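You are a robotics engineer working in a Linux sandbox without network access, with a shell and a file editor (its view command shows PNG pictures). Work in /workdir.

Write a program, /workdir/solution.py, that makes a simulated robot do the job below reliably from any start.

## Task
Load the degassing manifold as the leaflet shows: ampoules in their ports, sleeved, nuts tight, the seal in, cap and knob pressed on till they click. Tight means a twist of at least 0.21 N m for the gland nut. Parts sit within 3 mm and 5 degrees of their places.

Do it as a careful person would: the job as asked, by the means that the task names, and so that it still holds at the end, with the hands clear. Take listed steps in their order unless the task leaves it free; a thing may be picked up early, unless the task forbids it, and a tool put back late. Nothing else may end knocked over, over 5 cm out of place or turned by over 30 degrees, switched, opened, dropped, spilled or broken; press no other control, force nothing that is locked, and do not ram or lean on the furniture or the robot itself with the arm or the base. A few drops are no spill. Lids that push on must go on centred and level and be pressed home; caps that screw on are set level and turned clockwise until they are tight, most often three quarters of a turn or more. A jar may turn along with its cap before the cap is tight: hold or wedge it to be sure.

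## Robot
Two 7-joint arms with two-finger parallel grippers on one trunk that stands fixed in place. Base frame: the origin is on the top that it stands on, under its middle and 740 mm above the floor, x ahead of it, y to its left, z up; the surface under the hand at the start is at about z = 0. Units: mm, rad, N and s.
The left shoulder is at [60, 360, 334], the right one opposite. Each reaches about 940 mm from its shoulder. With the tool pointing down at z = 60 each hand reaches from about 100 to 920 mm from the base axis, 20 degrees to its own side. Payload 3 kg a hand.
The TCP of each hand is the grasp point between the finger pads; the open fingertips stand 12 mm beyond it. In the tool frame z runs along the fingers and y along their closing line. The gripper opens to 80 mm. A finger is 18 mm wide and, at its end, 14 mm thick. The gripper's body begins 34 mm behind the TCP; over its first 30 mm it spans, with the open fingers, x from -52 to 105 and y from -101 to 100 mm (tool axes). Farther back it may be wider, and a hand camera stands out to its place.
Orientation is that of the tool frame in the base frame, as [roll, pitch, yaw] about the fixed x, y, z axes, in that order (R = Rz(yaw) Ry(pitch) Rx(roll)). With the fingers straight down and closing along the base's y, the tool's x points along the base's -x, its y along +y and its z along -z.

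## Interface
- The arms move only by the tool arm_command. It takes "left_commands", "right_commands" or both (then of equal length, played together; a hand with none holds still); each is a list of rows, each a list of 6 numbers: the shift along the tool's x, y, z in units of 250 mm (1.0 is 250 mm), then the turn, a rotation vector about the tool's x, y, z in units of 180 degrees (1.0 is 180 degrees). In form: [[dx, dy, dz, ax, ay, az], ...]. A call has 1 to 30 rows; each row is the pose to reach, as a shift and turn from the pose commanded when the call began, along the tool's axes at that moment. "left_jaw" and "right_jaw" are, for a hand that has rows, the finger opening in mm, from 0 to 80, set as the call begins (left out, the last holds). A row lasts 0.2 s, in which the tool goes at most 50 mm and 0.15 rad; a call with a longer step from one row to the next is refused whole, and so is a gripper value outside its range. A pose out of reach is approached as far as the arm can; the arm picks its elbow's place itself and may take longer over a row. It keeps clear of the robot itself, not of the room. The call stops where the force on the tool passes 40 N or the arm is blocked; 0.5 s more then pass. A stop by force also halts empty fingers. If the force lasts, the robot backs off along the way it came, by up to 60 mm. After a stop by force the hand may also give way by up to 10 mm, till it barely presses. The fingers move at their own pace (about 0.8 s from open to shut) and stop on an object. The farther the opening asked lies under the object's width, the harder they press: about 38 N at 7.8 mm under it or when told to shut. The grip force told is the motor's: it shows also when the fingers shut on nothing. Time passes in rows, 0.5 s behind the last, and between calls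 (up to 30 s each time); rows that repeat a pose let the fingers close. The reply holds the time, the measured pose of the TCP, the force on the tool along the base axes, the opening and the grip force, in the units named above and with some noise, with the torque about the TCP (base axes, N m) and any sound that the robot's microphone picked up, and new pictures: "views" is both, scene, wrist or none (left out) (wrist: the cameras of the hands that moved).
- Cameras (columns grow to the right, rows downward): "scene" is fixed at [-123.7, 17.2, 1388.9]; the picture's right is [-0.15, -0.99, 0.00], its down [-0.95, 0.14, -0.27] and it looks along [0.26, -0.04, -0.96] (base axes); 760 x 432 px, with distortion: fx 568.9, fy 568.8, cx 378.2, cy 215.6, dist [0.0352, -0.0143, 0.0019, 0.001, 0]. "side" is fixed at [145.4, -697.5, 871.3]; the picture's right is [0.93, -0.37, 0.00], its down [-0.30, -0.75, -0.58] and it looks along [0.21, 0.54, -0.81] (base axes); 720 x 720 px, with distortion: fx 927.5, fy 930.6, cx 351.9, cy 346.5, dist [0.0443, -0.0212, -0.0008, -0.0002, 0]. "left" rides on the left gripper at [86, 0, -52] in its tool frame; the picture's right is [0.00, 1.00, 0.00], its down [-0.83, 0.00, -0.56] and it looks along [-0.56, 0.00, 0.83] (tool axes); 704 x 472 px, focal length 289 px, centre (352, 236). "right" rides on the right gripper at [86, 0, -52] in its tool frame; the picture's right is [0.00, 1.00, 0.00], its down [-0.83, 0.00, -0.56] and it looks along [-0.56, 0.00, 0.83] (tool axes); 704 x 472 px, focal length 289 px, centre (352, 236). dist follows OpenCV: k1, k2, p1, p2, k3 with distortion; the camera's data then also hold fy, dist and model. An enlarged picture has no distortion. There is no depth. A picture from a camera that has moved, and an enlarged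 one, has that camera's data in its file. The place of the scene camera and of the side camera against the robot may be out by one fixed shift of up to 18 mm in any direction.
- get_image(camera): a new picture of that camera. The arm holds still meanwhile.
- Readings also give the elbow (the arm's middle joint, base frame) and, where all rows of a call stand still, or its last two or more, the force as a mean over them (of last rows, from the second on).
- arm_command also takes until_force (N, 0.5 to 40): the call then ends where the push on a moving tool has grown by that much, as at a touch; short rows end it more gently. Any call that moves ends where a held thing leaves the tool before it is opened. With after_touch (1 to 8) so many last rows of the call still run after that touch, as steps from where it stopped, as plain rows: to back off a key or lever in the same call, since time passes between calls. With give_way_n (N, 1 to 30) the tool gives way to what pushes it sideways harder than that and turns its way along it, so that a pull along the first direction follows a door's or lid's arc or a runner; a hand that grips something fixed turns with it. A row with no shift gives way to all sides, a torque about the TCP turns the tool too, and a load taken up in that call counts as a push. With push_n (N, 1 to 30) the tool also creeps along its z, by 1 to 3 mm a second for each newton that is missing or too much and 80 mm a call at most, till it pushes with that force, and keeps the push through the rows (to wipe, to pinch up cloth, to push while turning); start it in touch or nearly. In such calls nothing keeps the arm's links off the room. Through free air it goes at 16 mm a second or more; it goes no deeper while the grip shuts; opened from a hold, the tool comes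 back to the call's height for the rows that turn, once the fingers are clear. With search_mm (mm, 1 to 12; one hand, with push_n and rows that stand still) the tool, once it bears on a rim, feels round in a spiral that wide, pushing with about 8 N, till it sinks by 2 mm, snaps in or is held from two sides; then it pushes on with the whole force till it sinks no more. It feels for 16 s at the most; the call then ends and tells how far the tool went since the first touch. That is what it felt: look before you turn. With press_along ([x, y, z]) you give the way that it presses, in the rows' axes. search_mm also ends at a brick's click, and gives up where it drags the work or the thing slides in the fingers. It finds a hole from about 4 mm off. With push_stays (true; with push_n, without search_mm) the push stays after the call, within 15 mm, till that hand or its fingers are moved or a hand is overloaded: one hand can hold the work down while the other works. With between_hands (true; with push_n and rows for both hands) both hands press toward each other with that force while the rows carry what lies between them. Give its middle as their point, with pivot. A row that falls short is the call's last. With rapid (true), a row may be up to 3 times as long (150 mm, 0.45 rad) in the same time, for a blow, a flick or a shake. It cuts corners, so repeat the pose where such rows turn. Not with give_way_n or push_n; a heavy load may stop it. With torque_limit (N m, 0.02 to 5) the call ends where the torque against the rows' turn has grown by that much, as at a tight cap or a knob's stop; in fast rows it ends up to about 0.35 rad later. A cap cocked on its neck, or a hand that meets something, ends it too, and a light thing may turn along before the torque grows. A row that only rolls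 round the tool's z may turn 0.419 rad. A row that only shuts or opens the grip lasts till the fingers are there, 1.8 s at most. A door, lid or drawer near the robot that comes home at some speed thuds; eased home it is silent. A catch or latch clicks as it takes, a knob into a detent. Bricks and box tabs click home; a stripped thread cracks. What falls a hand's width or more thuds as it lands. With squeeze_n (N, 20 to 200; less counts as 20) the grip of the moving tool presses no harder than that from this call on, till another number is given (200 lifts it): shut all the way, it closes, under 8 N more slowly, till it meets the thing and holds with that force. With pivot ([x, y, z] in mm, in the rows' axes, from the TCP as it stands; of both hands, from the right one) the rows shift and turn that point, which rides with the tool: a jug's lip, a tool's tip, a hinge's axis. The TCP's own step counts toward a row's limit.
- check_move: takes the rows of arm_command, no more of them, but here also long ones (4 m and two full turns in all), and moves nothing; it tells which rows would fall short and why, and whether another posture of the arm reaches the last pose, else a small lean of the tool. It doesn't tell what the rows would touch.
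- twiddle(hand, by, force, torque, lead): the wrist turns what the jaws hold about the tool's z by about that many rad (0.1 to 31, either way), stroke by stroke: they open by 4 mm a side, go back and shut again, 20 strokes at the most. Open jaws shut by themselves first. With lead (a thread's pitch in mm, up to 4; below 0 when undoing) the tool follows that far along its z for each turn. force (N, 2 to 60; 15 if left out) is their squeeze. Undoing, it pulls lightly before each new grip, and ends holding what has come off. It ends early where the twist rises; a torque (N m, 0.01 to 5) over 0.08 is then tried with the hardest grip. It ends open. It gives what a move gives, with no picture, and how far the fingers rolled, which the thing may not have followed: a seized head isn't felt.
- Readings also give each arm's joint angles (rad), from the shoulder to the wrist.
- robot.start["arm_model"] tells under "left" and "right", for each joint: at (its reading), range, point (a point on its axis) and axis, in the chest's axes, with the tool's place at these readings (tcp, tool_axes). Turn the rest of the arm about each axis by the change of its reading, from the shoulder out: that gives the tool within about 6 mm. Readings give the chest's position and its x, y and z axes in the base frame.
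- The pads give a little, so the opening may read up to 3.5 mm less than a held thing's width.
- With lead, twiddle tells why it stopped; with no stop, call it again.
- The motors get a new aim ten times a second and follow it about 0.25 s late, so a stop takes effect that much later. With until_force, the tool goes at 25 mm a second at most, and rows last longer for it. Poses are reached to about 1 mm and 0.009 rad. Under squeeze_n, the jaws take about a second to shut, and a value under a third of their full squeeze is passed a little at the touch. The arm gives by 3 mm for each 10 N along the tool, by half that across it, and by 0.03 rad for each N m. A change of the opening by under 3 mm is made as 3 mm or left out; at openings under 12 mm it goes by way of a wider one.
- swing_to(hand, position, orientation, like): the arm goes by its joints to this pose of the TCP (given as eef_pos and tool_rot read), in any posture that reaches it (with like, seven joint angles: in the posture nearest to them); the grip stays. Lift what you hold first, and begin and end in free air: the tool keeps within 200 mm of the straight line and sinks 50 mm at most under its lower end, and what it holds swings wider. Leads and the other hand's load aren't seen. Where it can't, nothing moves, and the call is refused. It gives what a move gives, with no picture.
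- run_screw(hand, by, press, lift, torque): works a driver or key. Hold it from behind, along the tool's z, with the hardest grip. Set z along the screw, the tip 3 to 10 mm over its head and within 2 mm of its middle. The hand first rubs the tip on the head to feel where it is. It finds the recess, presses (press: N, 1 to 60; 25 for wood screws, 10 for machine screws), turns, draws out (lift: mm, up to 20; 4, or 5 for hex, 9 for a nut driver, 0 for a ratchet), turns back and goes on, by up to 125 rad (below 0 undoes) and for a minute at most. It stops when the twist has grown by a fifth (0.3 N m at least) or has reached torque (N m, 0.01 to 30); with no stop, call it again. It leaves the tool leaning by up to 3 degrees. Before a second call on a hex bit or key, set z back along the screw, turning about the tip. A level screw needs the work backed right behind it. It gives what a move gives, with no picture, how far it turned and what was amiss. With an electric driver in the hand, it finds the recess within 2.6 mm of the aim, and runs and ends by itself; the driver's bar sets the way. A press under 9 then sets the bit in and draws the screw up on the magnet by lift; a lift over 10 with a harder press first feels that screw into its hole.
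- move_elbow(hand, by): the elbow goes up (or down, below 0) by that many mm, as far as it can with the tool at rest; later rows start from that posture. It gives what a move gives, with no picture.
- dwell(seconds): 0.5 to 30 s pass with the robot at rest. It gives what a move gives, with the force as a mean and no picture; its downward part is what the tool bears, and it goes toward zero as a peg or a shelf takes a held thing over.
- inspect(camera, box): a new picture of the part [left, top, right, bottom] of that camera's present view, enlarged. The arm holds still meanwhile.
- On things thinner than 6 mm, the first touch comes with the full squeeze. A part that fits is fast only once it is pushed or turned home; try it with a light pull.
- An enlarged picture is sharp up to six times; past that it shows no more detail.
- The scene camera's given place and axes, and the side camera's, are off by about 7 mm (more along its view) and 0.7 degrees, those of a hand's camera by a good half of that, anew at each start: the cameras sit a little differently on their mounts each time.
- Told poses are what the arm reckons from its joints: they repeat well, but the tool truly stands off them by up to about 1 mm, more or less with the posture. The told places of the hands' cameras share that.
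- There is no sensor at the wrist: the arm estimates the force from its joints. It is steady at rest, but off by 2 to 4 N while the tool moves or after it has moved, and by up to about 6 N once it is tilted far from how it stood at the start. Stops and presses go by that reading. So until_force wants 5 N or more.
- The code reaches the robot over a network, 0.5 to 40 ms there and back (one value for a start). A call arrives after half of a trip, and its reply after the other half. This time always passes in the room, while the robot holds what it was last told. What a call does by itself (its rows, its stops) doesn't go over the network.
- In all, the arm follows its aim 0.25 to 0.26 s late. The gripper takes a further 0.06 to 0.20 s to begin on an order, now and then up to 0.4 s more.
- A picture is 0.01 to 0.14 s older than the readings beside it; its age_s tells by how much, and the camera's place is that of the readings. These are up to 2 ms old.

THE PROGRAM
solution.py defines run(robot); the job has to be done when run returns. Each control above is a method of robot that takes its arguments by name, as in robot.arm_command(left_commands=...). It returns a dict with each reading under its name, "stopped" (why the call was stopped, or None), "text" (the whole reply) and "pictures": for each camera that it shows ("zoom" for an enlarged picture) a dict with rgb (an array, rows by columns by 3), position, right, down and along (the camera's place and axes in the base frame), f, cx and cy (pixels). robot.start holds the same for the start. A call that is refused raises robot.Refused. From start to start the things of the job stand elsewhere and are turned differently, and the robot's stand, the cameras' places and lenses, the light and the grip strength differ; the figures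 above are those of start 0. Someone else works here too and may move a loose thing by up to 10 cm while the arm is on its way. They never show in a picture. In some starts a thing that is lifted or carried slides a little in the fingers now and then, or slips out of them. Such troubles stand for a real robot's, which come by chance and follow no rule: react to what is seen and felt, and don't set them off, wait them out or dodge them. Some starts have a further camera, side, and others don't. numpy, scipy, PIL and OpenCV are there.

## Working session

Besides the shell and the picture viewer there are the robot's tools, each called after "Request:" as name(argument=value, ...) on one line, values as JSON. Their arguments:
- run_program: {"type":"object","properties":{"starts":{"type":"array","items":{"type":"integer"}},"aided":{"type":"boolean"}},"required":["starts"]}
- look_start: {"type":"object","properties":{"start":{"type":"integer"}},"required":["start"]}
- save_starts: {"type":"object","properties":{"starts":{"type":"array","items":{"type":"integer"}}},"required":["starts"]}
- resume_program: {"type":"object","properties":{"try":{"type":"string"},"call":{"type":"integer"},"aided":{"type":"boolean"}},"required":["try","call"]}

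Start 0 reads:
time: 0.0
left_eef_pos: [523.6, 170.9, 255.8]
left_tool_rot: [3.141, 0.0, -3.142]
left_ft_force: [0.0, 0.0, 0.0]
left_moment: [0.0, 0.0, 0.0]
left_gripper_width: 79.9
left_finger_force: 0.0
left_joint angles: [0.307, -0.042, 0.08, 2.332, 0.005, 0.853, 0.384]
left_elbow: [124.0, 333.0, 652.9]
right_eef_pos: [491.6, -355.7, 316.4]
right_tool_rot: [-3.14, 0.0, 3.142]
right_ft_force: [0.0, 0.0, 0.0]
right_moment: [0.0, 0.0, 0.0]
right_gripper_width: 79.9
right_finger_force: 0.0
right_joint angles: [0.009, -0.332, 0.002, 2.468, -0.002, 1.004, 0.01]
right_elbow: [34.9, -360.1, 659.9]
chest position: [-0.1, 0.0, 334.1]
chest axes: [[1.0, -0.0002, 0.0], [0.0002, 1.0, 0.0], [0.0, 0.0, 1.0]]
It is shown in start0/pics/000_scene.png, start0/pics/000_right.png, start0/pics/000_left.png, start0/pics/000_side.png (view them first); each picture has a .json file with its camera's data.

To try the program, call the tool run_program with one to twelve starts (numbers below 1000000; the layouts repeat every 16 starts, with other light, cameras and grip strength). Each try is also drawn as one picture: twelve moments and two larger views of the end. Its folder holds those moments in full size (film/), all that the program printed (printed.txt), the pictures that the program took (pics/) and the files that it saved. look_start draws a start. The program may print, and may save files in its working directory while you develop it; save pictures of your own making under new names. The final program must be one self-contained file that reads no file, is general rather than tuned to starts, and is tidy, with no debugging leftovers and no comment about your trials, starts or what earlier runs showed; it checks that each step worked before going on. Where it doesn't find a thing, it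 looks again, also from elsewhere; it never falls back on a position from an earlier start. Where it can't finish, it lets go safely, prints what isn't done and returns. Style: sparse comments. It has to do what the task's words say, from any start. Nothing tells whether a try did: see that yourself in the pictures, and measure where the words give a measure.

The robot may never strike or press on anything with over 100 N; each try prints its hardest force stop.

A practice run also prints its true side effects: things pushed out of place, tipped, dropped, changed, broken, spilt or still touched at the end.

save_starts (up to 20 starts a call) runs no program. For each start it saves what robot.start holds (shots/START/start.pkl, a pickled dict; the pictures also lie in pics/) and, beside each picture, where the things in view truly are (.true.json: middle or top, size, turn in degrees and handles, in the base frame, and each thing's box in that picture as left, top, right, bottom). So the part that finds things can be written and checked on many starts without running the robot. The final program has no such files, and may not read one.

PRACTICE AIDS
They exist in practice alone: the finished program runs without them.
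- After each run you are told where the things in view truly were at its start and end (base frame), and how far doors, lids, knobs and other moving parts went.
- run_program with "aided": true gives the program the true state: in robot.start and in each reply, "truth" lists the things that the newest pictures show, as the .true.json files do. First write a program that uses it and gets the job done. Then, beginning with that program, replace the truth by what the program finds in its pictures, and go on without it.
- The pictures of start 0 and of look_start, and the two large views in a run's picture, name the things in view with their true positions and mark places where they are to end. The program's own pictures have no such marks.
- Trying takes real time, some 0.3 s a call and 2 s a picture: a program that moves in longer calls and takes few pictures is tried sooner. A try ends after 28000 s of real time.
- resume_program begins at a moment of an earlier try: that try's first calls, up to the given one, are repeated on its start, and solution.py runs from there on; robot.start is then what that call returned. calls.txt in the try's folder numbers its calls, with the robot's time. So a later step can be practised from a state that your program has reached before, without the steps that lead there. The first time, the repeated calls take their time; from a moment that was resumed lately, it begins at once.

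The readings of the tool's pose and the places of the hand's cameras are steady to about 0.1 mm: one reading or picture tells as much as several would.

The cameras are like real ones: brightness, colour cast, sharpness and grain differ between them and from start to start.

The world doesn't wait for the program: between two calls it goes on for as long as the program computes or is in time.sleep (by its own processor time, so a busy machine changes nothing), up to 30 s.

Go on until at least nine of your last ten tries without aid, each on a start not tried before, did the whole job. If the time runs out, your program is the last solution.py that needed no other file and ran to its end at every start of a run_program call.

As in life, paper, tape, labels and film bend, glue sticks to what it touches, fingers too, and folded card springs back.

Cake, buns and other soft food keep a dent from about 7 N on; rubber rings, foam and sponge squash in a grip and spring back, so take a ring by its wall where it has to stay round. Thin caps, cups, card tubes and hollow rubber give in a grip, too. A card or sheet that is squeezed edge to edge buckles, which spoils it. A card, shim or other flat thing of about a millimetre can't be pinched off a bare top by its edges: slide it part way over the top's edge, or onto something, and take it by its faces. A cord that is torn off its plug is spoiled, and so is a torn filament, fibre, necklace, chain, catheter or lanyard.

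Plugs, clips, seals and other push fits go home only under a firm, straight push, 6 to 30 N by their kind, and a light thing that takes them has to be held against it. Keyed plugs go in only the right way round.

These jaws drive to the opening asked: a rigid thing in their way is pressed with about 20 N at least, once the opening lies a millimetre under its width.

```bash
cd /workdir; ls -laR . | head -100; nproc; free -g; python3 -c "import sys, numpy, scipy, cv2, PIL; print(sys.version, numpy.__version__, scipy.__version__, cv2.__version__, PIL.__version__)"
```

```text
.:
total 16
drwxr-xr-x  4 agent agent 4096 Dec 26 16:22 .
drwxr-xr-x 22 root  root  4096 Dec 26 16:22 ..
drwxr-xr-x  2 agent agent 4096 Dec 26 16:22 pics
drwxr-xr-x  3 agent agent 4096 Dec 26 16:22 start0

./pics:
total 8
drwxr-xr-x 2 agent agent 4096 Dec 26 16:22 .
drwxr-xr-x 4 agent agent 4096 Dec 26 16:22 ..

./start0:
total 12
drwxr-xr-x 3 agent agent 4096 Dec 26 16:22 .
drwxr-xr-x 4 agent agent 4096 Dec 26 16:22 ..
drwxr-xr-x 2 agent agent 4096 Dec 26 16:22 pics

./start0/pics:
total 1920
drwxr-xr-x 2 agent agent   4096 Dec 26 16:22 .
drwxr-xr-x 3 agent agent   4096 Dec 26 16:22 ..
-rw-r--r-- 1 agent agent    194 Jan  1  1970 000_left.json
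-rw-r--r-- 1 agent agent 416242 Jan  1  1970 000_left.png
-rw-r--r-- 1 agent agent    195 Jan  1  1970 000_right.json
-rw-r--r-- 1 agent agent 434453 Jan  1  1970 000_right.png
-rw-r--r-- 1 agent agent    269 Jan  1  1970 000_scene.json
-rw-r--r-- 1 agent agent 446639 Jan  1  1970 000_scene.png
-rw-r--r-- 1 agent agent    274 Jan  1  1970 000_side.json
-rw-r--r-- 1 agent agent 631528 Jan  1  1970 000_side.png
2
               total        used        free      shared  buff/cache   available
Mem:               3           0           3           0           0           3
Swap:              0           0           0
3.13.15 (main, Aug  5 2026, 12:25:43) [GCC 15.3.0] 2.3.5 1.16.1 4.12.0 12.3.0
```

View /workdir/start0/pics/000_scene.png

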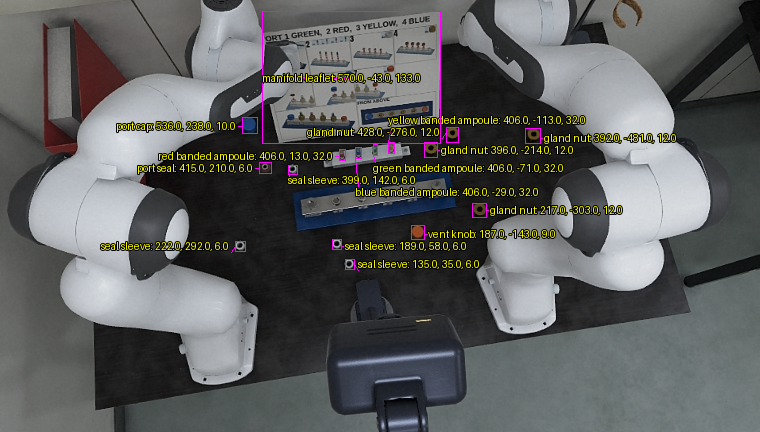

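View /workdir/start0/pics/000_side.png

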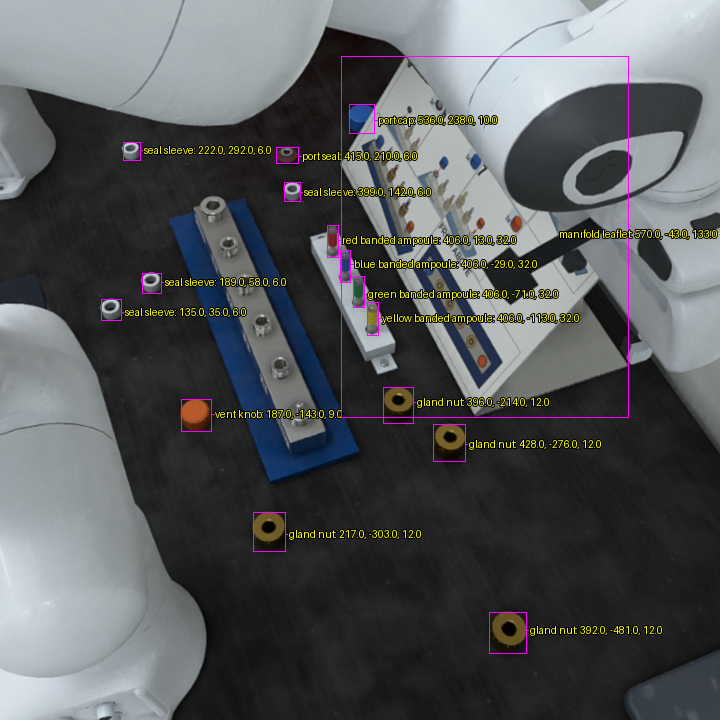

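View /workdir/start0/pics/000_left.png

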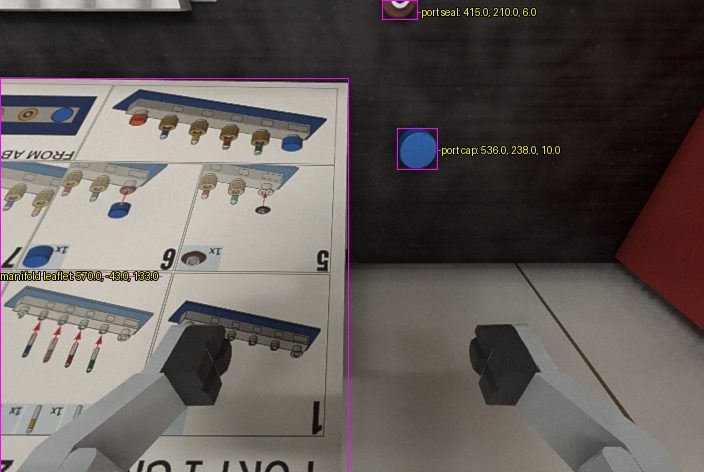

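View /workdir/start0/pics/000_right.png

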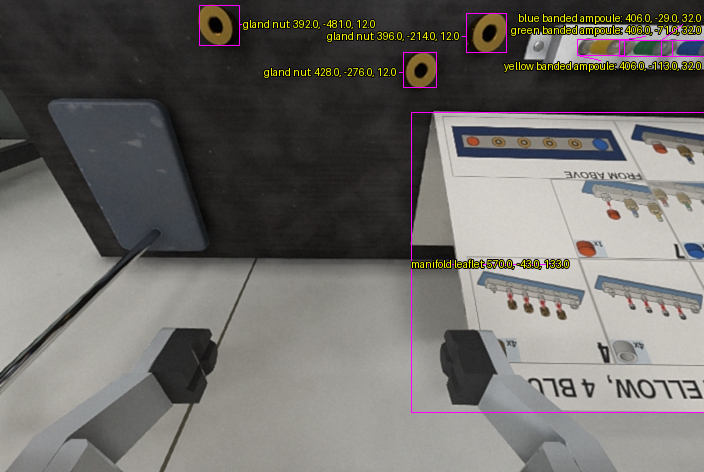

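Request:
save_starts(starts=[0,1,2,3,4,5,6,7,8,9,10,11,12,13,14,15])

```text
shots/0: start.pkl, pics/000_scene.true.json, pics/000_right.true.json, pics/000_left.true.json, pics/000_side.true.json
shots/1: start.pkl, pics/000_scene.true.json, pics/000_right.true.json, pics/000_left.true.json, pics/000_side.true.json
shots/2: start.pkl, pics/000_scene.true.json, pics/000_right.true.json, pics/000_left.true.json, pics/000_side.true.json
shots/3: start.pkl, pics/000_scene.true.json, pics/000_right.true.json, pics/000_left.true.json, pics/000_side.true.json
shots/4: start.pkl, pics/000_scene.true.json, pics/000_right.true.json, pics/000_left.true.json, pics/000_side.true.json
shots/5: start.pkl, pics/000_scene.true.json, pics/000_right.true.json, pics/000_left.true.json, pics/000_side.true.json
shots/6: start.pkl, pics/000_scene.true.json, pics/000_right.true.json, pics/000_left.true.json, pics/000_side.true.json
shots/7: start.pkl, pics/000_scene.true.json, pics/000_right.true.json, pics/000_left.true.json, pics/000_side.true.json
shots/8: start.pkl, pics/000_scene.true.json, pics/000_right.true.json, pics/000_left.true.json, pics/000_side.true.json
shots/9: start.pkl, pics/000_scene.true.json, pics/000_right.true.json, pics/000_left.true.json, pics/000_side.true.json
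shots/10: start.pkl, pics/000_scene.true.json, pics/000_right.true.json, pics/000_left.true.json, pics/000_side.true.json
shots/11: start.pkl, pics/000_scene.true.json, pics/000_right.true.json, pics/000_left.true.json, pics/000_side.true.json
shots/12: start.pkl, pics/000_scene.true.json, pics/000_right.true.json, pics/000_left.true.json, pics/000_side.true.json
shots/13: start.pkl, pics/000_scene.true.json, pics/000_right.true.json, pics/000_left.true.json, pics/000_side.true.json
shots/14: start.pkl, pics/000_scene.true.json, pics/000_right.true.json, pics/000_left.true.json, pics/000_side.true.json
shots/15: start.pkl, pics/000_scene.true.json, pics/000_right.true.json, pics/000_left.true.json, pics/000_side.true.json
```

```bash
cd /workdir; for f in start0/pics/*.json; do echo $f; cat $f; echo; done; ls -R shots | head -40
```

```text
start0/pics/000_left.json
{"position": [437.3, 171.7, 307.3], "right": [0.0005, 1.0, -0.0003], "down": [0.8274, -0.0002, 0.5616], "along": [0.5616, -0.0005, -0.8274], "f": 289.3, "cx": 352.0, "cy": 236.0, "age_s": 0.032}
start0/pics/000_right.json
{"position": [404.1, -356.2, 367.6], "right": [-0.0002, 1.0, -0.0017], "down": [0.8273, 0.0011, 0.5618], "along": [0.5618, -0.0014, -0.8273], "f": 289.3, "cx": 352.0, "cy": 236.0, "age_s": 0.045}
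start0/pics/000_scene.json
{"position": [-123.7, 17.2, 1388.9], "right": [-0.1482, -0.989, 0.0], "down": [-0.9531, 0.1428, -0.267], "along": [0.264, -0.0396, -0.9637], "f": 568.9, "cx": 378.2, "cy": 215.6, "fy": 568.8, "dist": [0.0352, -0.0143, 0.0019, 0.001, 0], "model": "radial", "age_s": 0.1}
start0/pics/000_side.json
{"position": [145.4, -697.5, 871.3], "right": [0.93, -0.3676, 0.0], "down": [-0.2982, -0.7544, -0.5847], "along": [0.2149, 0.5437, -0.8113], "f": 927.5, "cx": 351.9, "cy": 346.5, "fy": 930.6, "dist": [0.0443, -0.0212, -0.0008, -0.0002, 0], "model": "radial", "age_s": 0.044}
shots:
0
1
10
11
12
13
14
15
2
3
4
5
6
7
8
9

shots/0:
pics
start.pkl

shots/0/pics:
000_left.json
000_left.png
000_left.true.json
000_right.json
000_right.png
000_right.true.json
000_scene.json
000_scene.png
000_scene.true.json
000_side.json
000_side.png
000_side.true.json

shots/1:
pics
start.pkl
```

```bash
cd /workdir; cat shots/0/pics/000_scene.true.json; echo; python3 -c "
import pickle
d=pickle.load(open('shots/0/start.pkl','rb'))
for k,v in d.items():
    if k=='pictures':
        for c,p in v.items(): print(c,{a:(b if a!='rgb' else b.shape) for a,b in p.items()})
    else: print(k,v)
"; ls shots/*/pics | head -60
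```

```text
{"time_s": 0.0, "things": [{"name": "green banded ampoule", "centre": [406.0, -71.0, 32.0], "size": [12.0, 12.0, 64.0], "yaw": -90.0, "tilt": 0, "foot_top_z": [0.0, 64.0], "box": [373, 144, 377, 155]}, {"name": "seal sleeve", "centre": [399.0, 142.0, 6.0], "size": [21.0, 20.0, 12.0], "yaw": 104.0, "tilt": 0, "foot_top_z": [0.0, 12.0], "box": [288, 165, 297, 174]}, {"name": "red banded ampoule", "centre": [406.0, 13.0, 32.0], "size": [12.0, 12.0, 64.0], "yaw": -90.0, "tilt": 0, "foot_top_z": [0.0, 64.0], "box": [339, 149, 345, 160]}, {"name": "seal sleeve", "centre": [222.0, 292.0, 6.0], "size": [21.0, 20.0, 12.0], "yaw": -76.0, "tilt": 0, "foot_top_z": [0.0, 12.0], "box": [235, 241, 245, 251]}, {"name": "yellow banded ampoule", "centre": [406.0, -113.0, 32.0], "size": [12.0, 12.0, 64.0], "yaw": -90.0, "tilt": 0, "foot_top_z": [0.0, 64.0], "box": [388, 142, 394, 153]}, {"name": "seal sleeve", "centre": [135.0, 35.0, 6.0], "size": [21.0, 20.0, 12.0], "yaw": 139.0, "tilt": 0, "foot_top_z": [0.0, 12.0], "box": [345, 259, 354, 269]}, {"name": "blue banded ampoule", "centre": [406.0, -29.0, 32.0], "size": [12.0, 12.0, 64.0], "yaw": -90.0, "tilt": 0, "foot_top_z": [0.0, 64.0], "box": [355, 147, 361, 158]}, {"name": "seal sleeve", "centre": [189.0, 58.0, 6.0], "size": [21.0, 20.0, 12.0], "yaw": -50.0, "tilt": 0, "foot_top_z": [0.0, 12.0], "box": [332, 239, 341, 249]}, {"name": "port seal", "centre": [415.0, 210.0, 6.0], "size": [28.0, 27.0, 12.0], "yaw": 34.0, "tilt": 0, "foot_top_z": [0.0, 12.0], "box": [259, 162, 271, 173]}, {"name": "gland nut", "centre": [428.0, -276.0, 12.0], "size": [31.0, 29.0, 23.0], "yaw": -55.0, "tilt": 0, "foot_top_z": [0.0, 23.0], "box": [446, 127, 458, 142]}, {"name": "gland nut", "centre": [392.0, -481.0, 12.0], "size": [31.0, 29.0, 23.0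], "yaw": 8.0, "tilt": 0, "foot_top_z": [0.0, 23.0], "box": [525, 128, 540, 143]}, {"name": "gland nut", "centre": [217.0, -303.0, 12.0], "size": [31.0, 29.0, 23.0], "yaw": -93.0, "tilt": 0, "foot_top_z": [0.0, 23.0], "box": [472, 203, 486, 217]}, {"name": "gland nut", "centre": [396.0, -214.0, 12.0], "size": [31.0, 29.0, 23.0], "yaw": -5.0, "tilt": 0, "foot_top_z": [0.0, 23.0], "box": [424, 142, 437, 157]}, {"name": "port cap", "centre": [536.0, 238.0, 10.0], "size": [36.0, 36.0, 20.0], "yaw": -112.0, "tilt": 0, "foot_top_z": [0.0, 20.0], "box": [242, 117, 257, 133]}, {"name": "vent knob", "centre": [187.0, -143.0, 9.0], "size": [30.0, 30.0, 18.0], "yaw": 158.0, "tilt": 0, "foot_top_z": [0.0, 18.0], "box": [411, 225, 424, 239]}, {"name": "manifold leaflet", "centre": [570.0, -43.0, 133.0], "size": [420.0, 193.0, 265.0], "yaw": -91.0, "tilt": 0, "foot_top_z": [0.0, 265.0], "box": [262, 11, 440, 143]}]}
stopped None
text time: 0.0
left_eef_pos: [523.6, 170.9, 255.8]
left_tool_rot: [3.141, 0.0, -3.142]
left_ft_force: [0.0, 0.0, 0.0]
left_moment: [0.0, 0.0, 0.0]
left_gripper_width: 79.9
left_finger_force: 0.0
left_joint angles: [0.307, -0.042, 0.08, 2.332, 0.005, 0.853, 0.384]
left_elbow: [124.0, 333.0, 652.9]
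right_eef_pos: [491.6, -355.7, 316.4]
right_tool_rot: [-3.14, 0.0, 3.142]
right_ft_force: [0.0, 0.0, 0.0]
right_moment: [0.0, 0.0, 0.0]
right_gripper_width: 79.9
right_finger_force: 0.0
right_joint angles: [0.009, -0.332, 0.002, 2.468, -0.002, 1.004, 0.01]
right_elbow: [34.9, -360.1, 659.9]
chest position: [-0.1, 0.0, 334.1]
chest axes: [[1.0, -0.0002, 0.0], [0.0002, 1.0, 0.0], [0.0, 0.0, 1.0]]
time 0.0
left_eef_pos [523.6, 170.9, 255.8]
left_tool_rot [3.141, 0.0, -3.142]
left_ft_force [0.0, 0.0, 0.0]
left_moment [0.0, 0.0, 0.0]
left_gripper_width 79.9
left_finger_force 0.0
left_joint angles [0.307, -0.042, 0.08, 2.332, 0.005, 0.853, 0.384]
left_elbow [124.0, 333.0, 652.9]
right_eef_pos [491.6, -355.7, 316.4]
right_tool_rot [-3.14, 0.0, 3.142]
right_ft_force [0.0, 0.0, 0.0]
right_moment [0.0, 0.0, 0.0]
right_gripper_width 79.9
right_finger_force 0.0
right_joint angles [0.009, -0.332, 0.002, 2.468, -0.002, 1.004, 0.01]
right_elbow [34.9, -360.1, 659.9]
chest position [-0.1, 0.0, 334.1]
chest axes [[1.0, -0.0002, 0.0], [0.0002, 1.0, 0.0], [0.0, 0.0, 1.0]]
scene {'position': array([-123.7,   17.2, 1388.9]), 'right': array([-0.1482, -0.989 ,  0.    ]), 'down': array([-0.9531,  0.1428, -0.267 ]), 'along': array([ 0.264 , -0.0396, -0.9637]), 'f': 568.9, 'cx': 378.2, 'cy': 215.6, 'fy': 568.8, 'dist': array([ 0.0352, -0.0143,  0.0019,  0.001 ,  0.    ]), 'model': 'radial', 'age_s': 0.1, 'rgb': (432, 760, 3)}
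right {'position': array([ 404.1, -356.2,  367.6]), 'right': array([-2.0e-04,  1.0e+00, -1.7e-03]), 'down': array([0.8273, 0.0011, 0.5618]), 'along': array([ 0.5618, -0.0014, -0.8273]), 'f': 289.3, 'cx': 352.0, 'cy': 236.0, 'age_s': 0.045, 'rgb': (472, 704, 3)}
left {'position': array([437.3, 171.7, 307.3]), 'right': array([ 5.e-04,  1.e+00, -3.e-04]), 'down': array([ 8.274e-01, -2.000e-04,  5.616e-01]), 'along': array([ 5.616e-01, -5.000e-04, -8.274e-01]), 'f': 289.3, 'cx': 352.0, 'cy': 236.0, 'age_s': 0.032, 'rgb': (472, 704, 3)}
side {'position': array([ 145.4, -697.5,  871.3]), 'right': array([ 0.93  , -0.3676,  0.    ]), 'down': array([-0.2982, -0.7544, -0.5847]), 'along': array([ 0.2149,  0.5437, -0.8113]), 'f': 927.5, 'cx': 351.9, 'cy': 346.5, 'fy': 930.6, 'dist': array([ 0.0443, -0.0212, -0.0008, -0.0002,  0.    ]), 'model': 'radial', 'age_s': 0.044, 'rgb': (720, 720, 3)}
arm_model {'left': {'at': [0.30648, -0.04276, 0.08029, 2.33106, 0.00436, 0.85277, 0.38327], 'range': [[-2.86234, 2.86234], [-1.72788, 1.72788], [-2.86234, 2.86234], [0.10472, 3.03687], [-2.86234, 2.86234], [-0.57596, 3.12414], [-3.64774, 2.07694]], 'point': [[60.0, 360.0, 0.0], [60.0, 360.0, 0.0], [47.1, 364.1, 315.7], [123.5, 333.0, 319.3], [441.9, 204.1, 128.9], [441.9, 204.1, 128.9], [523.5, 171.1, 21.9]], 'axis': [[0.0, 0.0, -1.0], [0.3016, 0.9534, 0.0], [0.0407, -0.0129, -0.9991], [0.377, 0.9262, 0.0034], [-0.6986, 0.2819, 0.6577], [0.3743, 0.9273, 0.0001], [-0.0003, 0.0, 1.0]], 'slides': [False, False, False, False, False, False, False], 'tcp': [523.5, 171.1, -78.1], 'tool_axes': [[-1.0, 0.0004, -0.0003], [0.0004, 1.0, 0.0], [0.0003, 0.0, -1.0]]}, 'right': {'at': [0.0089, -0.33109, 0.00157, 2.46859, -0.00105, 1.00356, 0.01065], 'range': [[-2.86234, 2.86234], [-1.72788, 1.72788], [-2.86234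, 2.86234], [0.10472, 3.03687], [-2.86234, 2.86234], [-0.57596, 3.12414], [-3.64774, 2.07694]], 'point': [[60.0, -360.0, 0.0], [60.0, -360.0, 0.0], [-42.7, -360.9, 298.9], [35.3, -360.1, 325.7], [403.6, -356.3, 189.1], [403.6, -356.3, 189.1], [491.6, -355.5, 82.2]], 'axis': [[0.0, 0.0, 1.0], [-0.0088, 1.0, 0.0], [-0.325, -0.0029, 0.9457], [-0.0104, 0.9999, -0.0005], [0.8436, 0.0085, -0.5369], [-0.0109, 0.9999, -0.0013], [0.0004, -0.0013, -1.0]], 'slides': [False, False, False, False, False, False, False], 'tcp': [491.6, -355.7, -17.8], 'tool_axes': [[-1.0, -0.0003, -0.0004], [-0.0003, 1.0, -0.0013], [0.0004, -0.0013, -1.0]]}}
shots/0/pics:
000_left.json
000_left.png
000_left.true.json
000_right.json
000_right.png
000_right.true.json
000_scene.json
000_scene.png
000_scene.true.json
000_side.json
000_side.png
000_side.true.json

shots/1/pics:
000_left.json
000_left.png
000_left.true.json
000_right.json
000_right.png
000_right.true.json
000_scene.json
000_scene.png
000_scene.true.json
000_side.json
000_side.png
000_side.true.json

shots/10/pics:
000_left.json
000_left.png
000_left.true.json
000_right.json
000_right.png
000_right.true.json
000_scene.json
000_scene.png
000_scene.true.json
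000_side.json
000_side.png
000_side.true.json

shots/11/pics:
000_left.json
000_left.png
000_left.true.json
000_right.json
000_right.png
000_right.true.json
000_scene.json
000_scene.png
000_scene.true.json
000_side.json
000_side.png
000_side.true.json

shots/12/pics:
000_left.json
000_left.png
000_left.true.json
```

```bash
cd /workdir; mkdir -p tmp; python3 -c "
import pickle, numpy as np, cv2
for b in range(4):
    ims=[]
    for s in range(4*b,4*b+4):
        d=pickle.load(open(f'shots/{s}/start.pkl','rb'))
        print(s, list(d['pictures']), d['pictures']['scene']['rgb'].shape, d['left_eef_pos'], d['right_eef_pos'], d['pictures']['scene']['position'], d['pictures']['scene']['f'], d['pictures']['left']['rgb'].shape, d['pictures']['left']['f'])
        ims.append(d['pictures']['scene']['rgb'][:,:,::-1])
    cv2.imwrite(f'tmp/sc{b}.png', np.vstack([np.hstack(ims[:2]),np.hstack(ims[2:])]))
"
```

```text
0 ['scene', 'right', 'left', 'side'] (432, 760, 3) [523.6, 170.9, 255.8] [491.6, -355.7, 316.4] [-123.7   17.2 1388.9] 568.9 (472, 704, 3) 289.3
1 ['scene', 'right', 'left', 'side'] (432, 760, 3) [453.5, 328.1, 321.9] [475.3, -96.8, 247.1] [  24.5   40.5 1038.6] 515.2 (472, 704, 3) 289.3
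2 ['scene', 'right', 'left', 'side'] (432, 760, 3) [533.3, 375.2, 322.2] [485.0, -3.9, 346.7] [-22.8 -29.6 992.1] 468.4 (472, 704, 3) 289.3
3 ['scene', 'right', 'left', 'side'] (432, 760, 3) [628.7, 276.7, 267.5] [552.4, -257.2, 283.3] [ 12.3 201.9 980.5] 453.5 (472, 704, 3) 289.3
4 ['scene', 'right', 'left', 'side'] (432, 760, 3) [544.5, 128.9, 274.8] [538.1, -337.1, 338.8] [-28.  -88.1 999.3] 568.9 (472, 704, 3) 289.3
5 ['scene', 'right', 'left', 'side'] (432, 760, 3) [523.6, 420.7, 249.5] [485.3, -0.7, 341.7] [ 38.   98.1 965.4] 568.9 (472, 704, 3) 289.3
6 ['scene', 'right', 'left', 'side'] (432, 760, 3) [554.1, 82.6, 353.7] [558.2, -332.7, 253.8] [ 105.5  -48.8 1039.1] 519.2 (472, 704, 3) 289.3
7 ['scene', 'right', 'left', 'side'] (432, 760, 3) [636.1, -24.5, 277.8] [379.3, -554.1, 299.4] [ -56.5    4.6 1374.5] 547.7 (472, 704, 3) 289.3
8 ['scene', 'right', 'left', 'side'] (432, 760, 3) [639.7, 204.1, 258.0] [501.9, -247.8, 267.6] [  77.6   10.  1031. ] 451.6 (472, 704, 3) 289.3
9 ['scene', 'right', 'left', 'side'] (432, 760, 3) [442.7, 526.0, 357.0] [484.4, 24.4, 328.8] [ 143.8  117.5 1033.1] 432.2 (472, 704, 3) 289.3
10 ['scene', 'right', 'left', 'side'] (432, 760, 3) [366.4, 497.8, 304.9] [484.9, 20.6, 289.8] [ -29.3   38.5 1088.9] 407.2 (472, 704, 3) 289.3
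11 ['scene', 'right', 'left', 'side'] (432, 760, 3) [647.1, 168.5, 348.6] [588.9, -293.1, 294.9] [  89.6  103.4 1028. ] 489.0 (472, 704, 3) 289.3
12 ['scene', 'right', 'left', 'side'] (432, 760, 3) [493.6, 456.1, 307.0] [633.0, 33.4, 330.7] [ 159.    93.4 1120.1] 482.3 (472, 704, 3) 289.3
13 ['scene', 'right', 'left', 'side'] (432, 760, 3) [575.0, 139.6, 316.1] [562.6, -401.1, 246.9] [  43.6   48.5 1103.2] 552.2 (472, 704, 3) 289.3
14 ['scene', 'right', 'left', 'side'] (432, 760, 3) [608.1, -69.8, 278.5] [458.9, -490.3, 303.7] [ 154.4 -119.2 1093.6] 421.1 (472, 704, 3) 289.3
15 ['scene', 'right', 'left', 'side'] (432, 760, 3) [494.6, 226.5, 282.1] [529.6, -227.1, 324.9] [  50.5  -48.7 1018. ] 568.9 (472, 704, 3) 289.3
```

View /workdir/tmp/sc0.png

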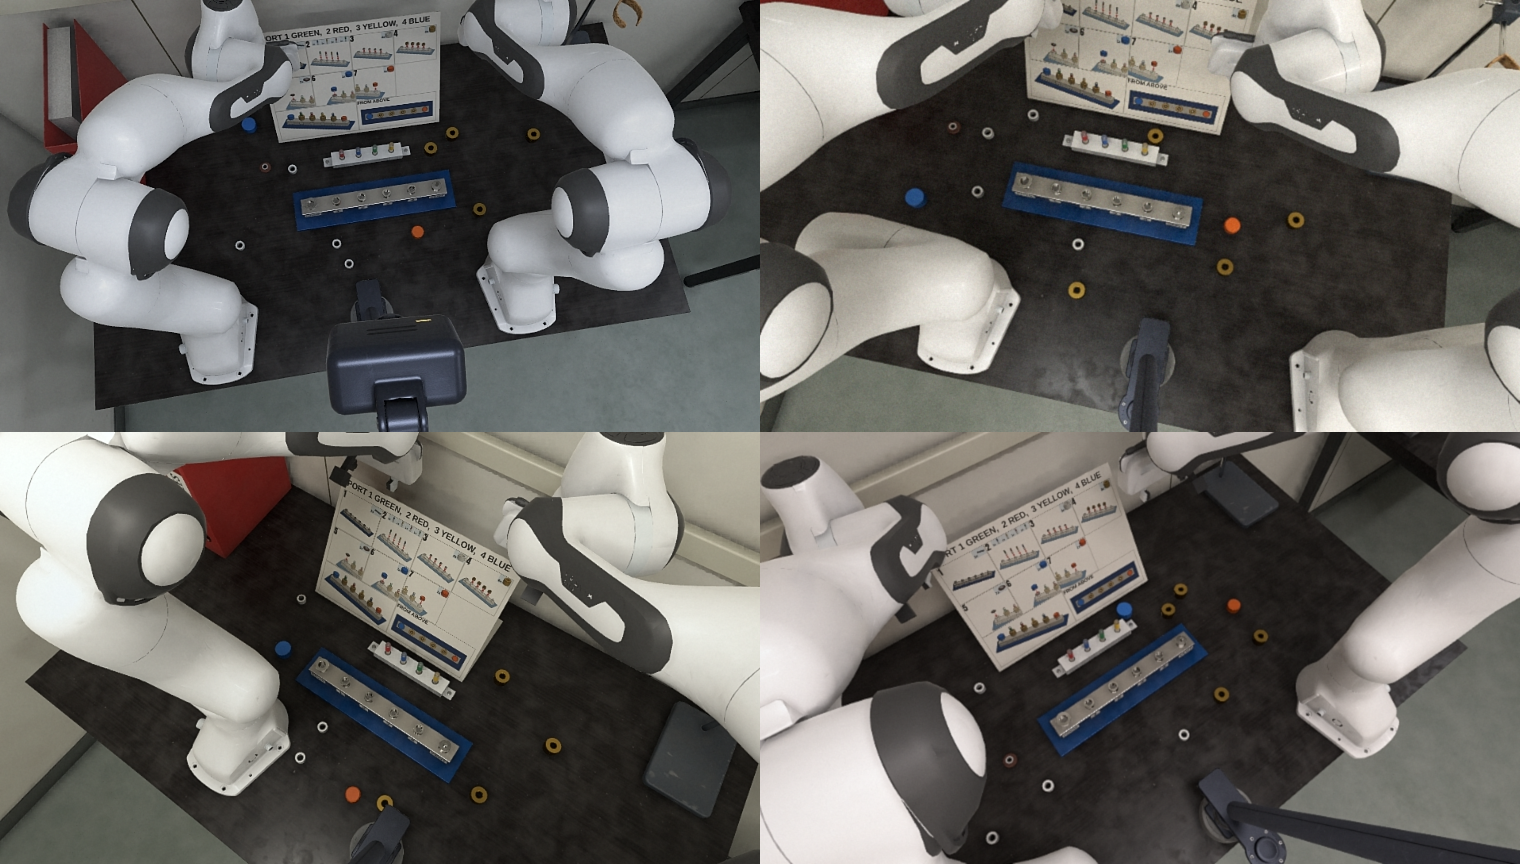

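View /workdir/tmp/sc1.png

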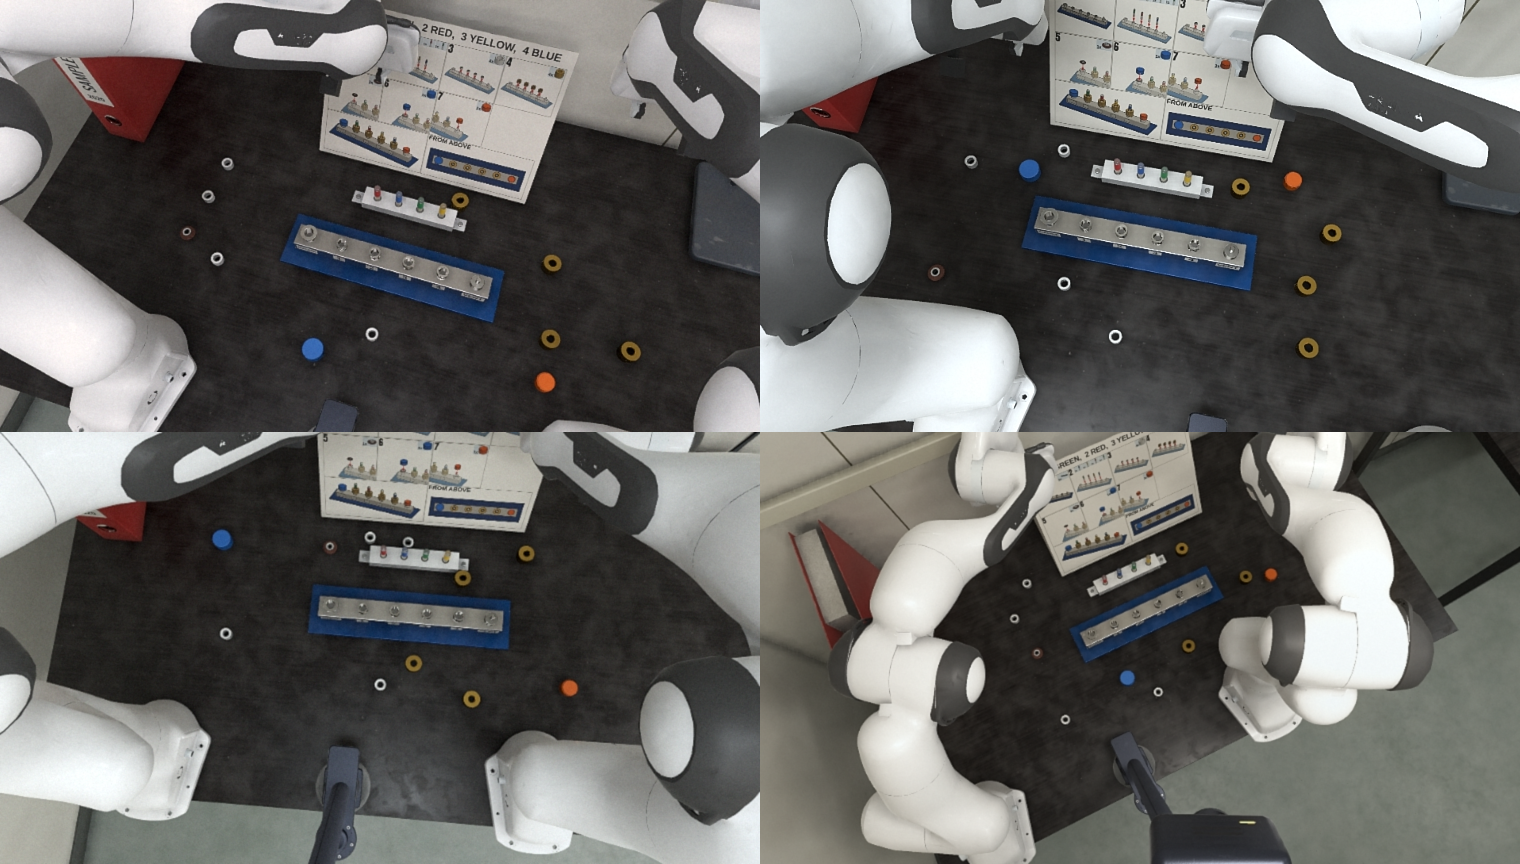

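View /workdir/tmp/sc2.png

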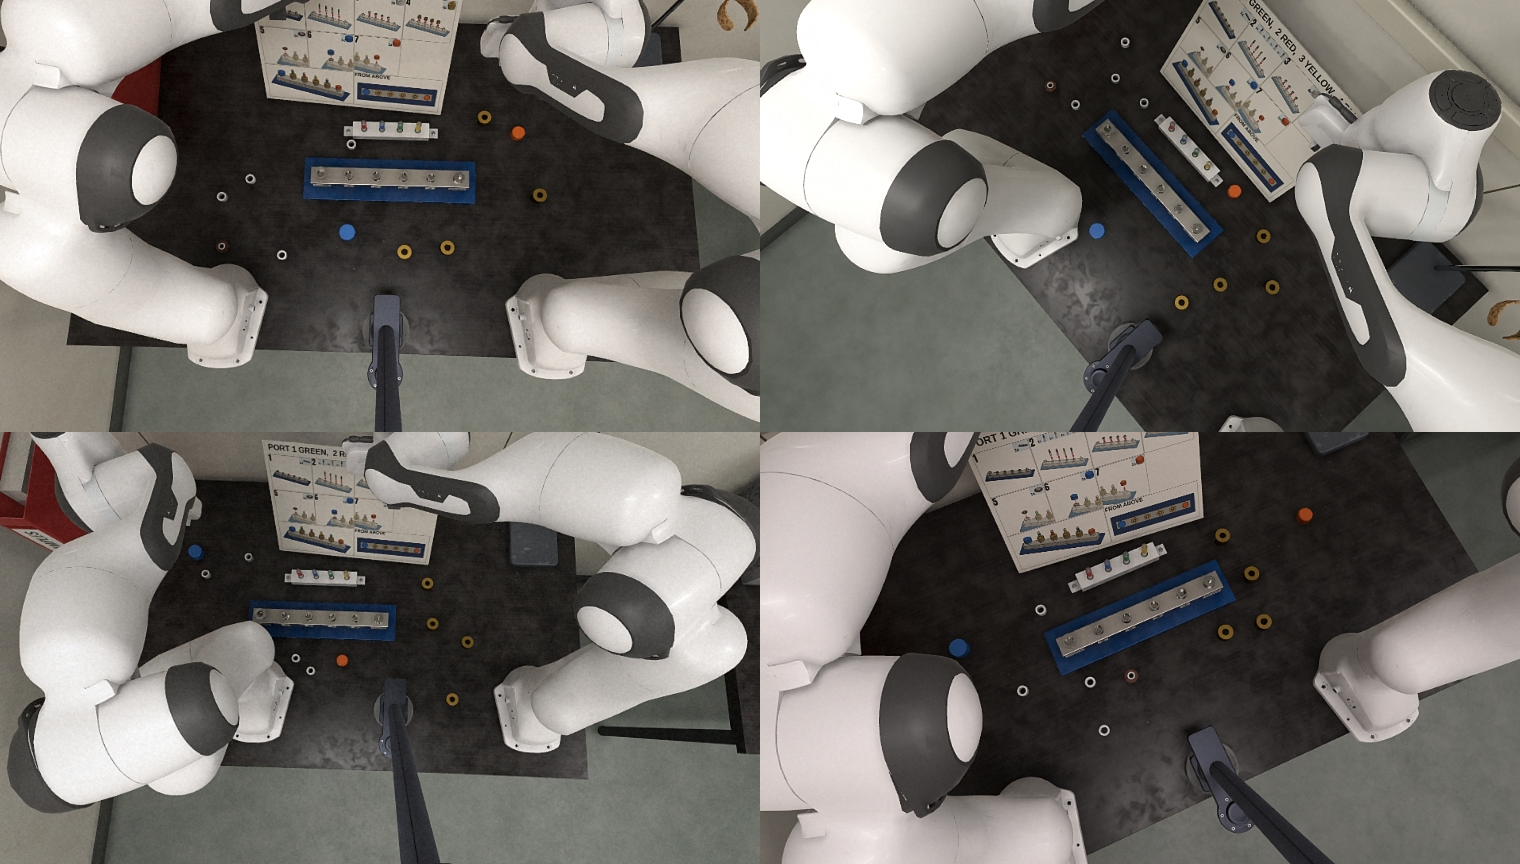

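View /workdir/tmp/sc3.png

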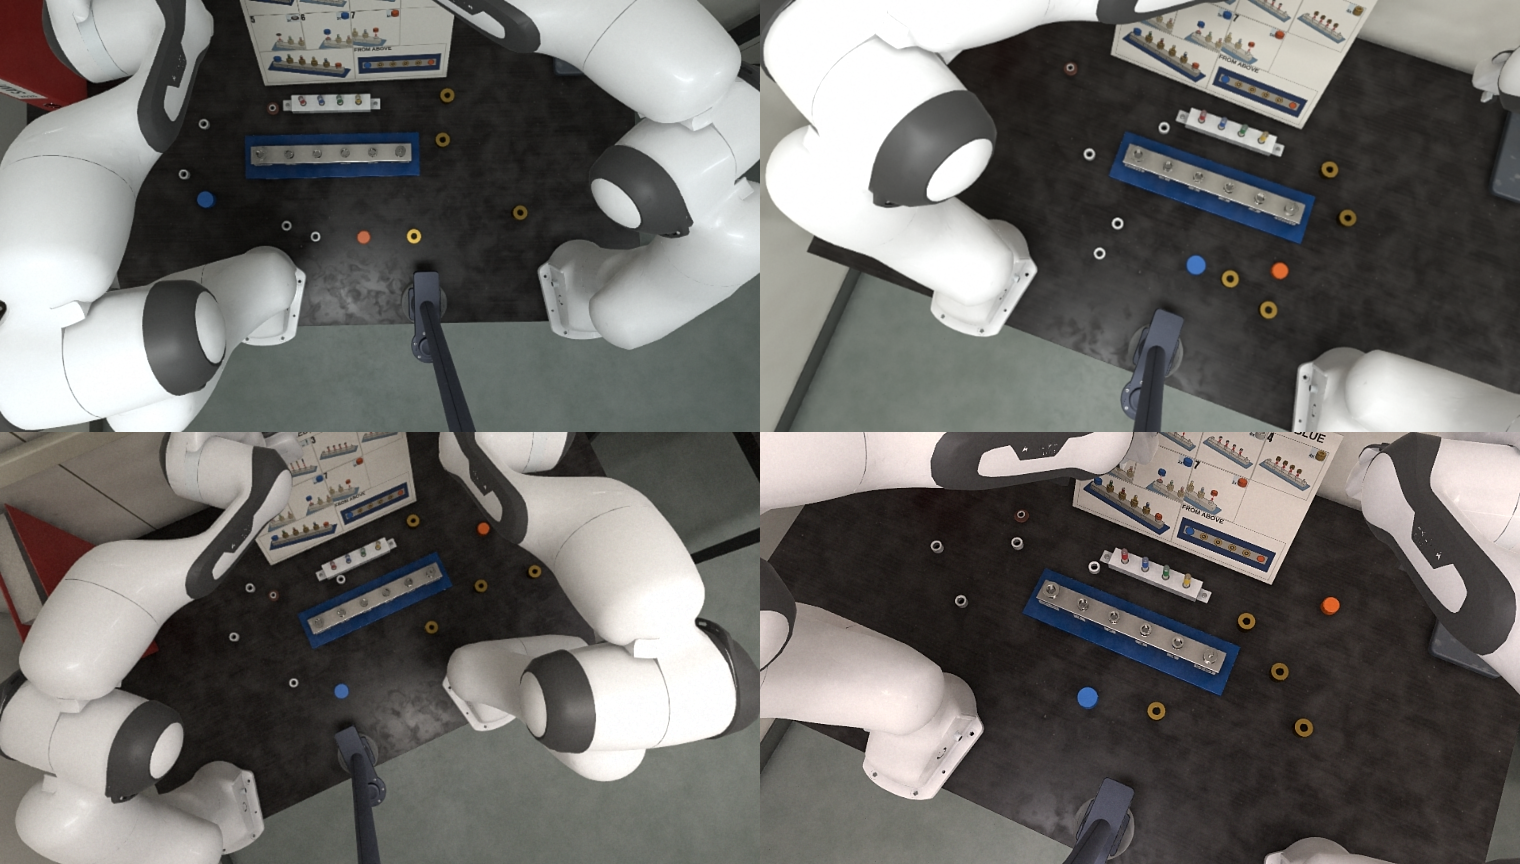

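```bash
cd /workdir; cat > tmp/truth.py <<'E'
import json,glob,numpy as np
def truth(s):
    out=[]
    for f in glob.glob(f'/workdir/shots/{s}/pics/*.true.json'):
        for t in json.load(open(f))['things']:
            if not any(t['name']==o['name'] and np.allclose(t['centre'],o['centre'],atol=2) for o in out): out.append(t)
    return out
if __name__=='__main__':
  for s in range(16):
    T=truth(s)
    print('---',s)
    names=sorted(set(t['name'] for t in T))
    for n in names:
        print('  ',n,[ (int(t['centre'][0]),int(t['centre'][1])) for t in T if t['name']==n], [t['yaw'] for t in T if t['name']==n] if 'leaf' in n or 'red' in n else '', set(tuple(t['size']) for t in T if t['name']==n) if s<2 else '')
E
python3 tmp/truth.py
```

```text
--- 0
   blue banded ampoule [(406, -29)]  {(12.0, 12.0, 64.0)}
   gland nut [(428, -276), (392, -481), (217, -303), (396, -214)]  {(31.0, 29.0, 23.0)}
   green banded ampoule [(406, -71)]  {(12.0, 12.0, 64.0)}
   manifold leaflet [(570, -43)] [-91.0] {(420.0, 193.0, 265.0)}
   port cap [(536, 238)]  {(36.0, 36.0, 20.0)}
   port seal [(415, 210)]  {(28.0, 27.0, 12.0)}
   red banded ampoule [(406, 13)] [-90.0] {(12.0, 12.0, 64.0)}
   seal sleeve [(399, 142), (222, 292), (135, 35), (189, 58)]  {(21.0, 20.0, 12.0)}
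   vent knob [(187, -143)]  {(30.0, 30.0, 18.0)}
   yellow banded ampoule [(406, -113)]  {(12.0, 12.0, 64.0)}
--- 1
   blue banded ampoule [(406, 171)]  {(12.0, 12.0, 64.0)}
   gland nut [(326, -238), (101, 159), (204, -115), (446, 72)]  {(31.0, 29.0, 23.0)}
   green banded ampoule [(406, 129)]  {(12.0, 12.0, 64.0)}
   manifold leaflet [(580, 150)] [-90.0] {(420.0, 193.0, 265.0)}
   port cap [(218, 523)]  {(36.0, 36.0, 20.0)}
   port seal [(384, 495)]  {(28.0, 27.0, 12.0)}
   red banded ampoule [(406, 213)] [-90.0] {(12.0, 12.0, 64.0)}
   seal sleeve [(445, 338), (191, 179), (257, 406), (386, 421)]  {(21.0, 20.0, 12.0)}
   vent knob [(292, -117)]  {(30.0, 30.0, 18.0)}
   yellow banded ampoule [(406, 87)]  {(12.0, 12.0, 64.0)}
--- 2
   blue banded ampoule [(356, 171)]  
   gland nut [(450, -29), (80, 35), (372, -188), (199, -109)]  
   green banded ampoule [(356, 129)]  
   manifold leaflet [(493, 247)] [-91.0] 
   port cap [(230, 418)]  
   port seal [(152, 437)]  
   red banded ampoule [(356, 213)] [-90.0] 
   ring binder [(491, 750)]  
   seal sleeve [(361, 470), (135, 233), (57, 231)]  
   vent knob [(59, 98)]  
   yellow banded ampoule [(356, 87)]  
--- 3
   blue banded ampoule [(456, 21)]  
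   gland nut [(191, -155), (429, -193), (246, -322), (455, -253)]  
   green banded ampoule [(456, -21)]  
   manifold leaflet [(630, 0)] [-90.0] 
   port cap [(494, -110)]  
   port seal [(344, 288)]  
   red banded ampoule [(456, 63)] [-90.0] 
   seal sleeve [(253, 252), (523, 264), (171, -35), (234, 387)]  
   vent knob [(348, -332)]  
   yellow banded ampoule [(456, -63)]  
--- 4
   blue banded ampoule [(456, 21)]  
   gland nut [(421, -278), (496, -90), (284, -298), (303, -429)]  
   green banded ampoule [(456, -21)]  
   manifold leaflet [(630, 0)] [-90.0] 
   port cap [(150, 85)]  
   port seal [(289, 387)]  
   red banded ampoule [(456, 63)] [-90.0] 
   seal sleeve [(205, -4), (449, 374), (370, 381), (256, 311)]  
   vent knob [(213, -303)]  
   yellow banded ampoule [(456, -63)]  
--- 5
   blue banded ampoule [(456, 171)]  
   gland nut [(466, -8), (310, -139), (410, -173), (208, -150)]  
   green banded ampoule [(456, 129)]  
   manifold leaflet [(630, 150)] [-90.0] 
   port cap [(431, 372)]  
   port seal [(216, 481)]  
   red banded ampoule [(456, 213)] [-90.0] 
   seal sleeve [(168, 158), (429, 483), (238, 261), (483, 321)]  
   vent knob [(501, -100)]  
   yellow banded ampoule [(456, 87)]  
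--- 6
   blue banded ampoule [(456, -79)]  
   gland nut [(241, -114), (482, -324), (421, -200), (181, -231)]  
   green banded ampoule [(456, -121)]  
   manifold leaflet [(630, -112)] [-90.0] 
   port cap [(463, 293)]  
   port seal [(468, 73)]  
   red banded ampoule [(456, -37)] [-90.0] 
   seal sleeve [(490, -86), (270, 261), (495, -7), (195, -53)]  
   vent knob [(219, -419)]  
   yellow banded ampoule [(456, -163)]  
--- 7
   blue banded ampoule [(456, -179)]  
   gland nut [(453, -361), (154, -484), (309, -475), (208, -254)]  
   green banded ampoule [(456, -221)]  
   manifold leaflet [(626, -253)] [-90.0] 
   port cap [(203, -79)]  
   port seal [(364, 100)]  
   red banded ampoule [(456, -137)] [-90.0] 
   seal sleeve [(474, 115), (177, 104), (549, 48), (137, -134)]  
   vent knob [(287, -540)]  
   yellow banded ampoule [(456, -263)]  
--- 8
   blue banded ampoule [(456, 21)]  
   gland nut [(492, -219), (181, -134), (168, -38), (307, -343)]  
   green banded ampoule [(456, -21)]  
   manifold leaflet [(613, 84)] [-94.0] 
   port cap [(210, 93)]  
   port seal [(170, 377)]  
   red banded ampoule [(456, 63)] [-90.0] 
   seal sleeve [(421, 93), (154, 239), (330, 325), (286, 387)]  
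   vent knob [(459, -300)]  
   yellow banded ampoule [(456, -63)]  
--- 9
   blue banded ampoule [(406, 271)]  
   gland nut [(242, -36), (327, -118), (393, -20), (149, -7)]  
   green banded ampoule [(406, 229)]  
   manifold leaflet [(571, 230)] [-93.0] 
   port cap [(111, 246)]  
   port seal [(259, 596)]  
   red banded ampoule [(406, 313)] [-90.0] 
   seal sleeve [(403, 409), (392, 503), (274, 518), (471, 558)]  
   vent knob [(418, 101)]  
   yellow banded ampoule [(406, 187)]  
--- 10
   blue banded ampoule [(356, 221)]  
   gland nut [(33, -153), (346, -84), (186, -193), (233, -100)]  
   green banded ampoule [(356, 179)]  
   manifold leaflet [(517, 115)] [-94.0] 
   port cap [(419, 561)]  
   port seal [(153, 465)]  
   red banded ampoule [(356, 263)] [-90.0] 
   seal sleeve [(97, 222), (357, 529), (410, 415), (129, 264)]  
   vent knob [(127, 139)]  
   yellow banded ampoule [(356, 137)]  
--- 11
   blue banded ampoule [(456, 21)]  
   gland nut [(322, -251), (231, -146), (218, -228), (425, -233)]  
   green banded ampoule [(456, -21)]  
   manifold leaflet [(603, -20)] [-96.0] 
   port cap [(426, 370)]  
   port seal [(228, 68)]  
   red banded ampoule [(456, 63)] [-90.0] 
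   seal sleeve [(149, 163), (250, 151), (434, 186), (290, 283)]  
   vent knob [(397, -420)]  
   yellow banded ampoule [(456, -63)]  
--- 12
   blue banded ampoule [(456, 221)]  
   gland nut [(195, -224), (466, -66), (147, 17), (365, -53)]  
   green banded ampoule [(456, 179)]  
   manifold leaflet [(605, 146)] [-88.0] 
   port cap [(240, 489)]  
   port seal [(449, 335)]  
   red banded ampoule [(456, 263)] [-90.0] 
   seal sleeve [(150, 242), (300, 540), (177, 307), (415, 493)]  
   vent knob [(147, 132)]  
   yellow banded ampoule [(456, 137)]  
--- 13
   blue banded ampoule [(456, 21)]  
   gland nut [(363, -268), (173, -91), (444, -207), (143, -176)]  
   green banded ampoule [(456, -21)]  
   manifold leaflet [(618, 72)] [-93.0] 
   port cap [(177, -21)]  
   port seal [(474, 353)]  
   red banded ampoule [(456, 63)] [-90.0] 
   seal sleeve [(419, 129), (135, 162), (202, 149), (315, 252)]  
   vent knob [(222, -176)]  
   yellow banded ampoule [(456, -63)]  
--- 14
   blue banded ampoule [(456, -179)]  
   gland nut [(231, -605), (209, -302), (483, -376), (254, -463)]  
   green banded ampoule [(456, -221)]  
   manifold leaflet [(630, -200)] [-90.0] 
   port cap [(156, -24)]  
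   port seal [(457, 36)]  
   red banded ampoule [(456, -137)] [-90.0] 
   seal sleeve [(399, 171), (227, 79), (423, -141), (499, 83)]  
   vent knob [(390, -536)]  
   yellow banded ampoule [(456, -263)]  
--- 15
   blue banded ampoule [(456, 121)]  
   gland nut [(366, -180), (213, -5), (432, -92), (288, -251)]  
   green banded ampoule [(456, 79)]  
   manifold leaflet [(624, 99)] [-90.0] 
   port cap [(188, 118)]  
   port seal [(469, 392)]  
   red banded ampoule [(456, 163)] [-90.0] 
   seal sleeve [(412, 373), (425, 214), (343, 512), (262, 416)]  
   vent knob [(528, -226)]  
   yellow banded ampoule [(456, 37)]  
```

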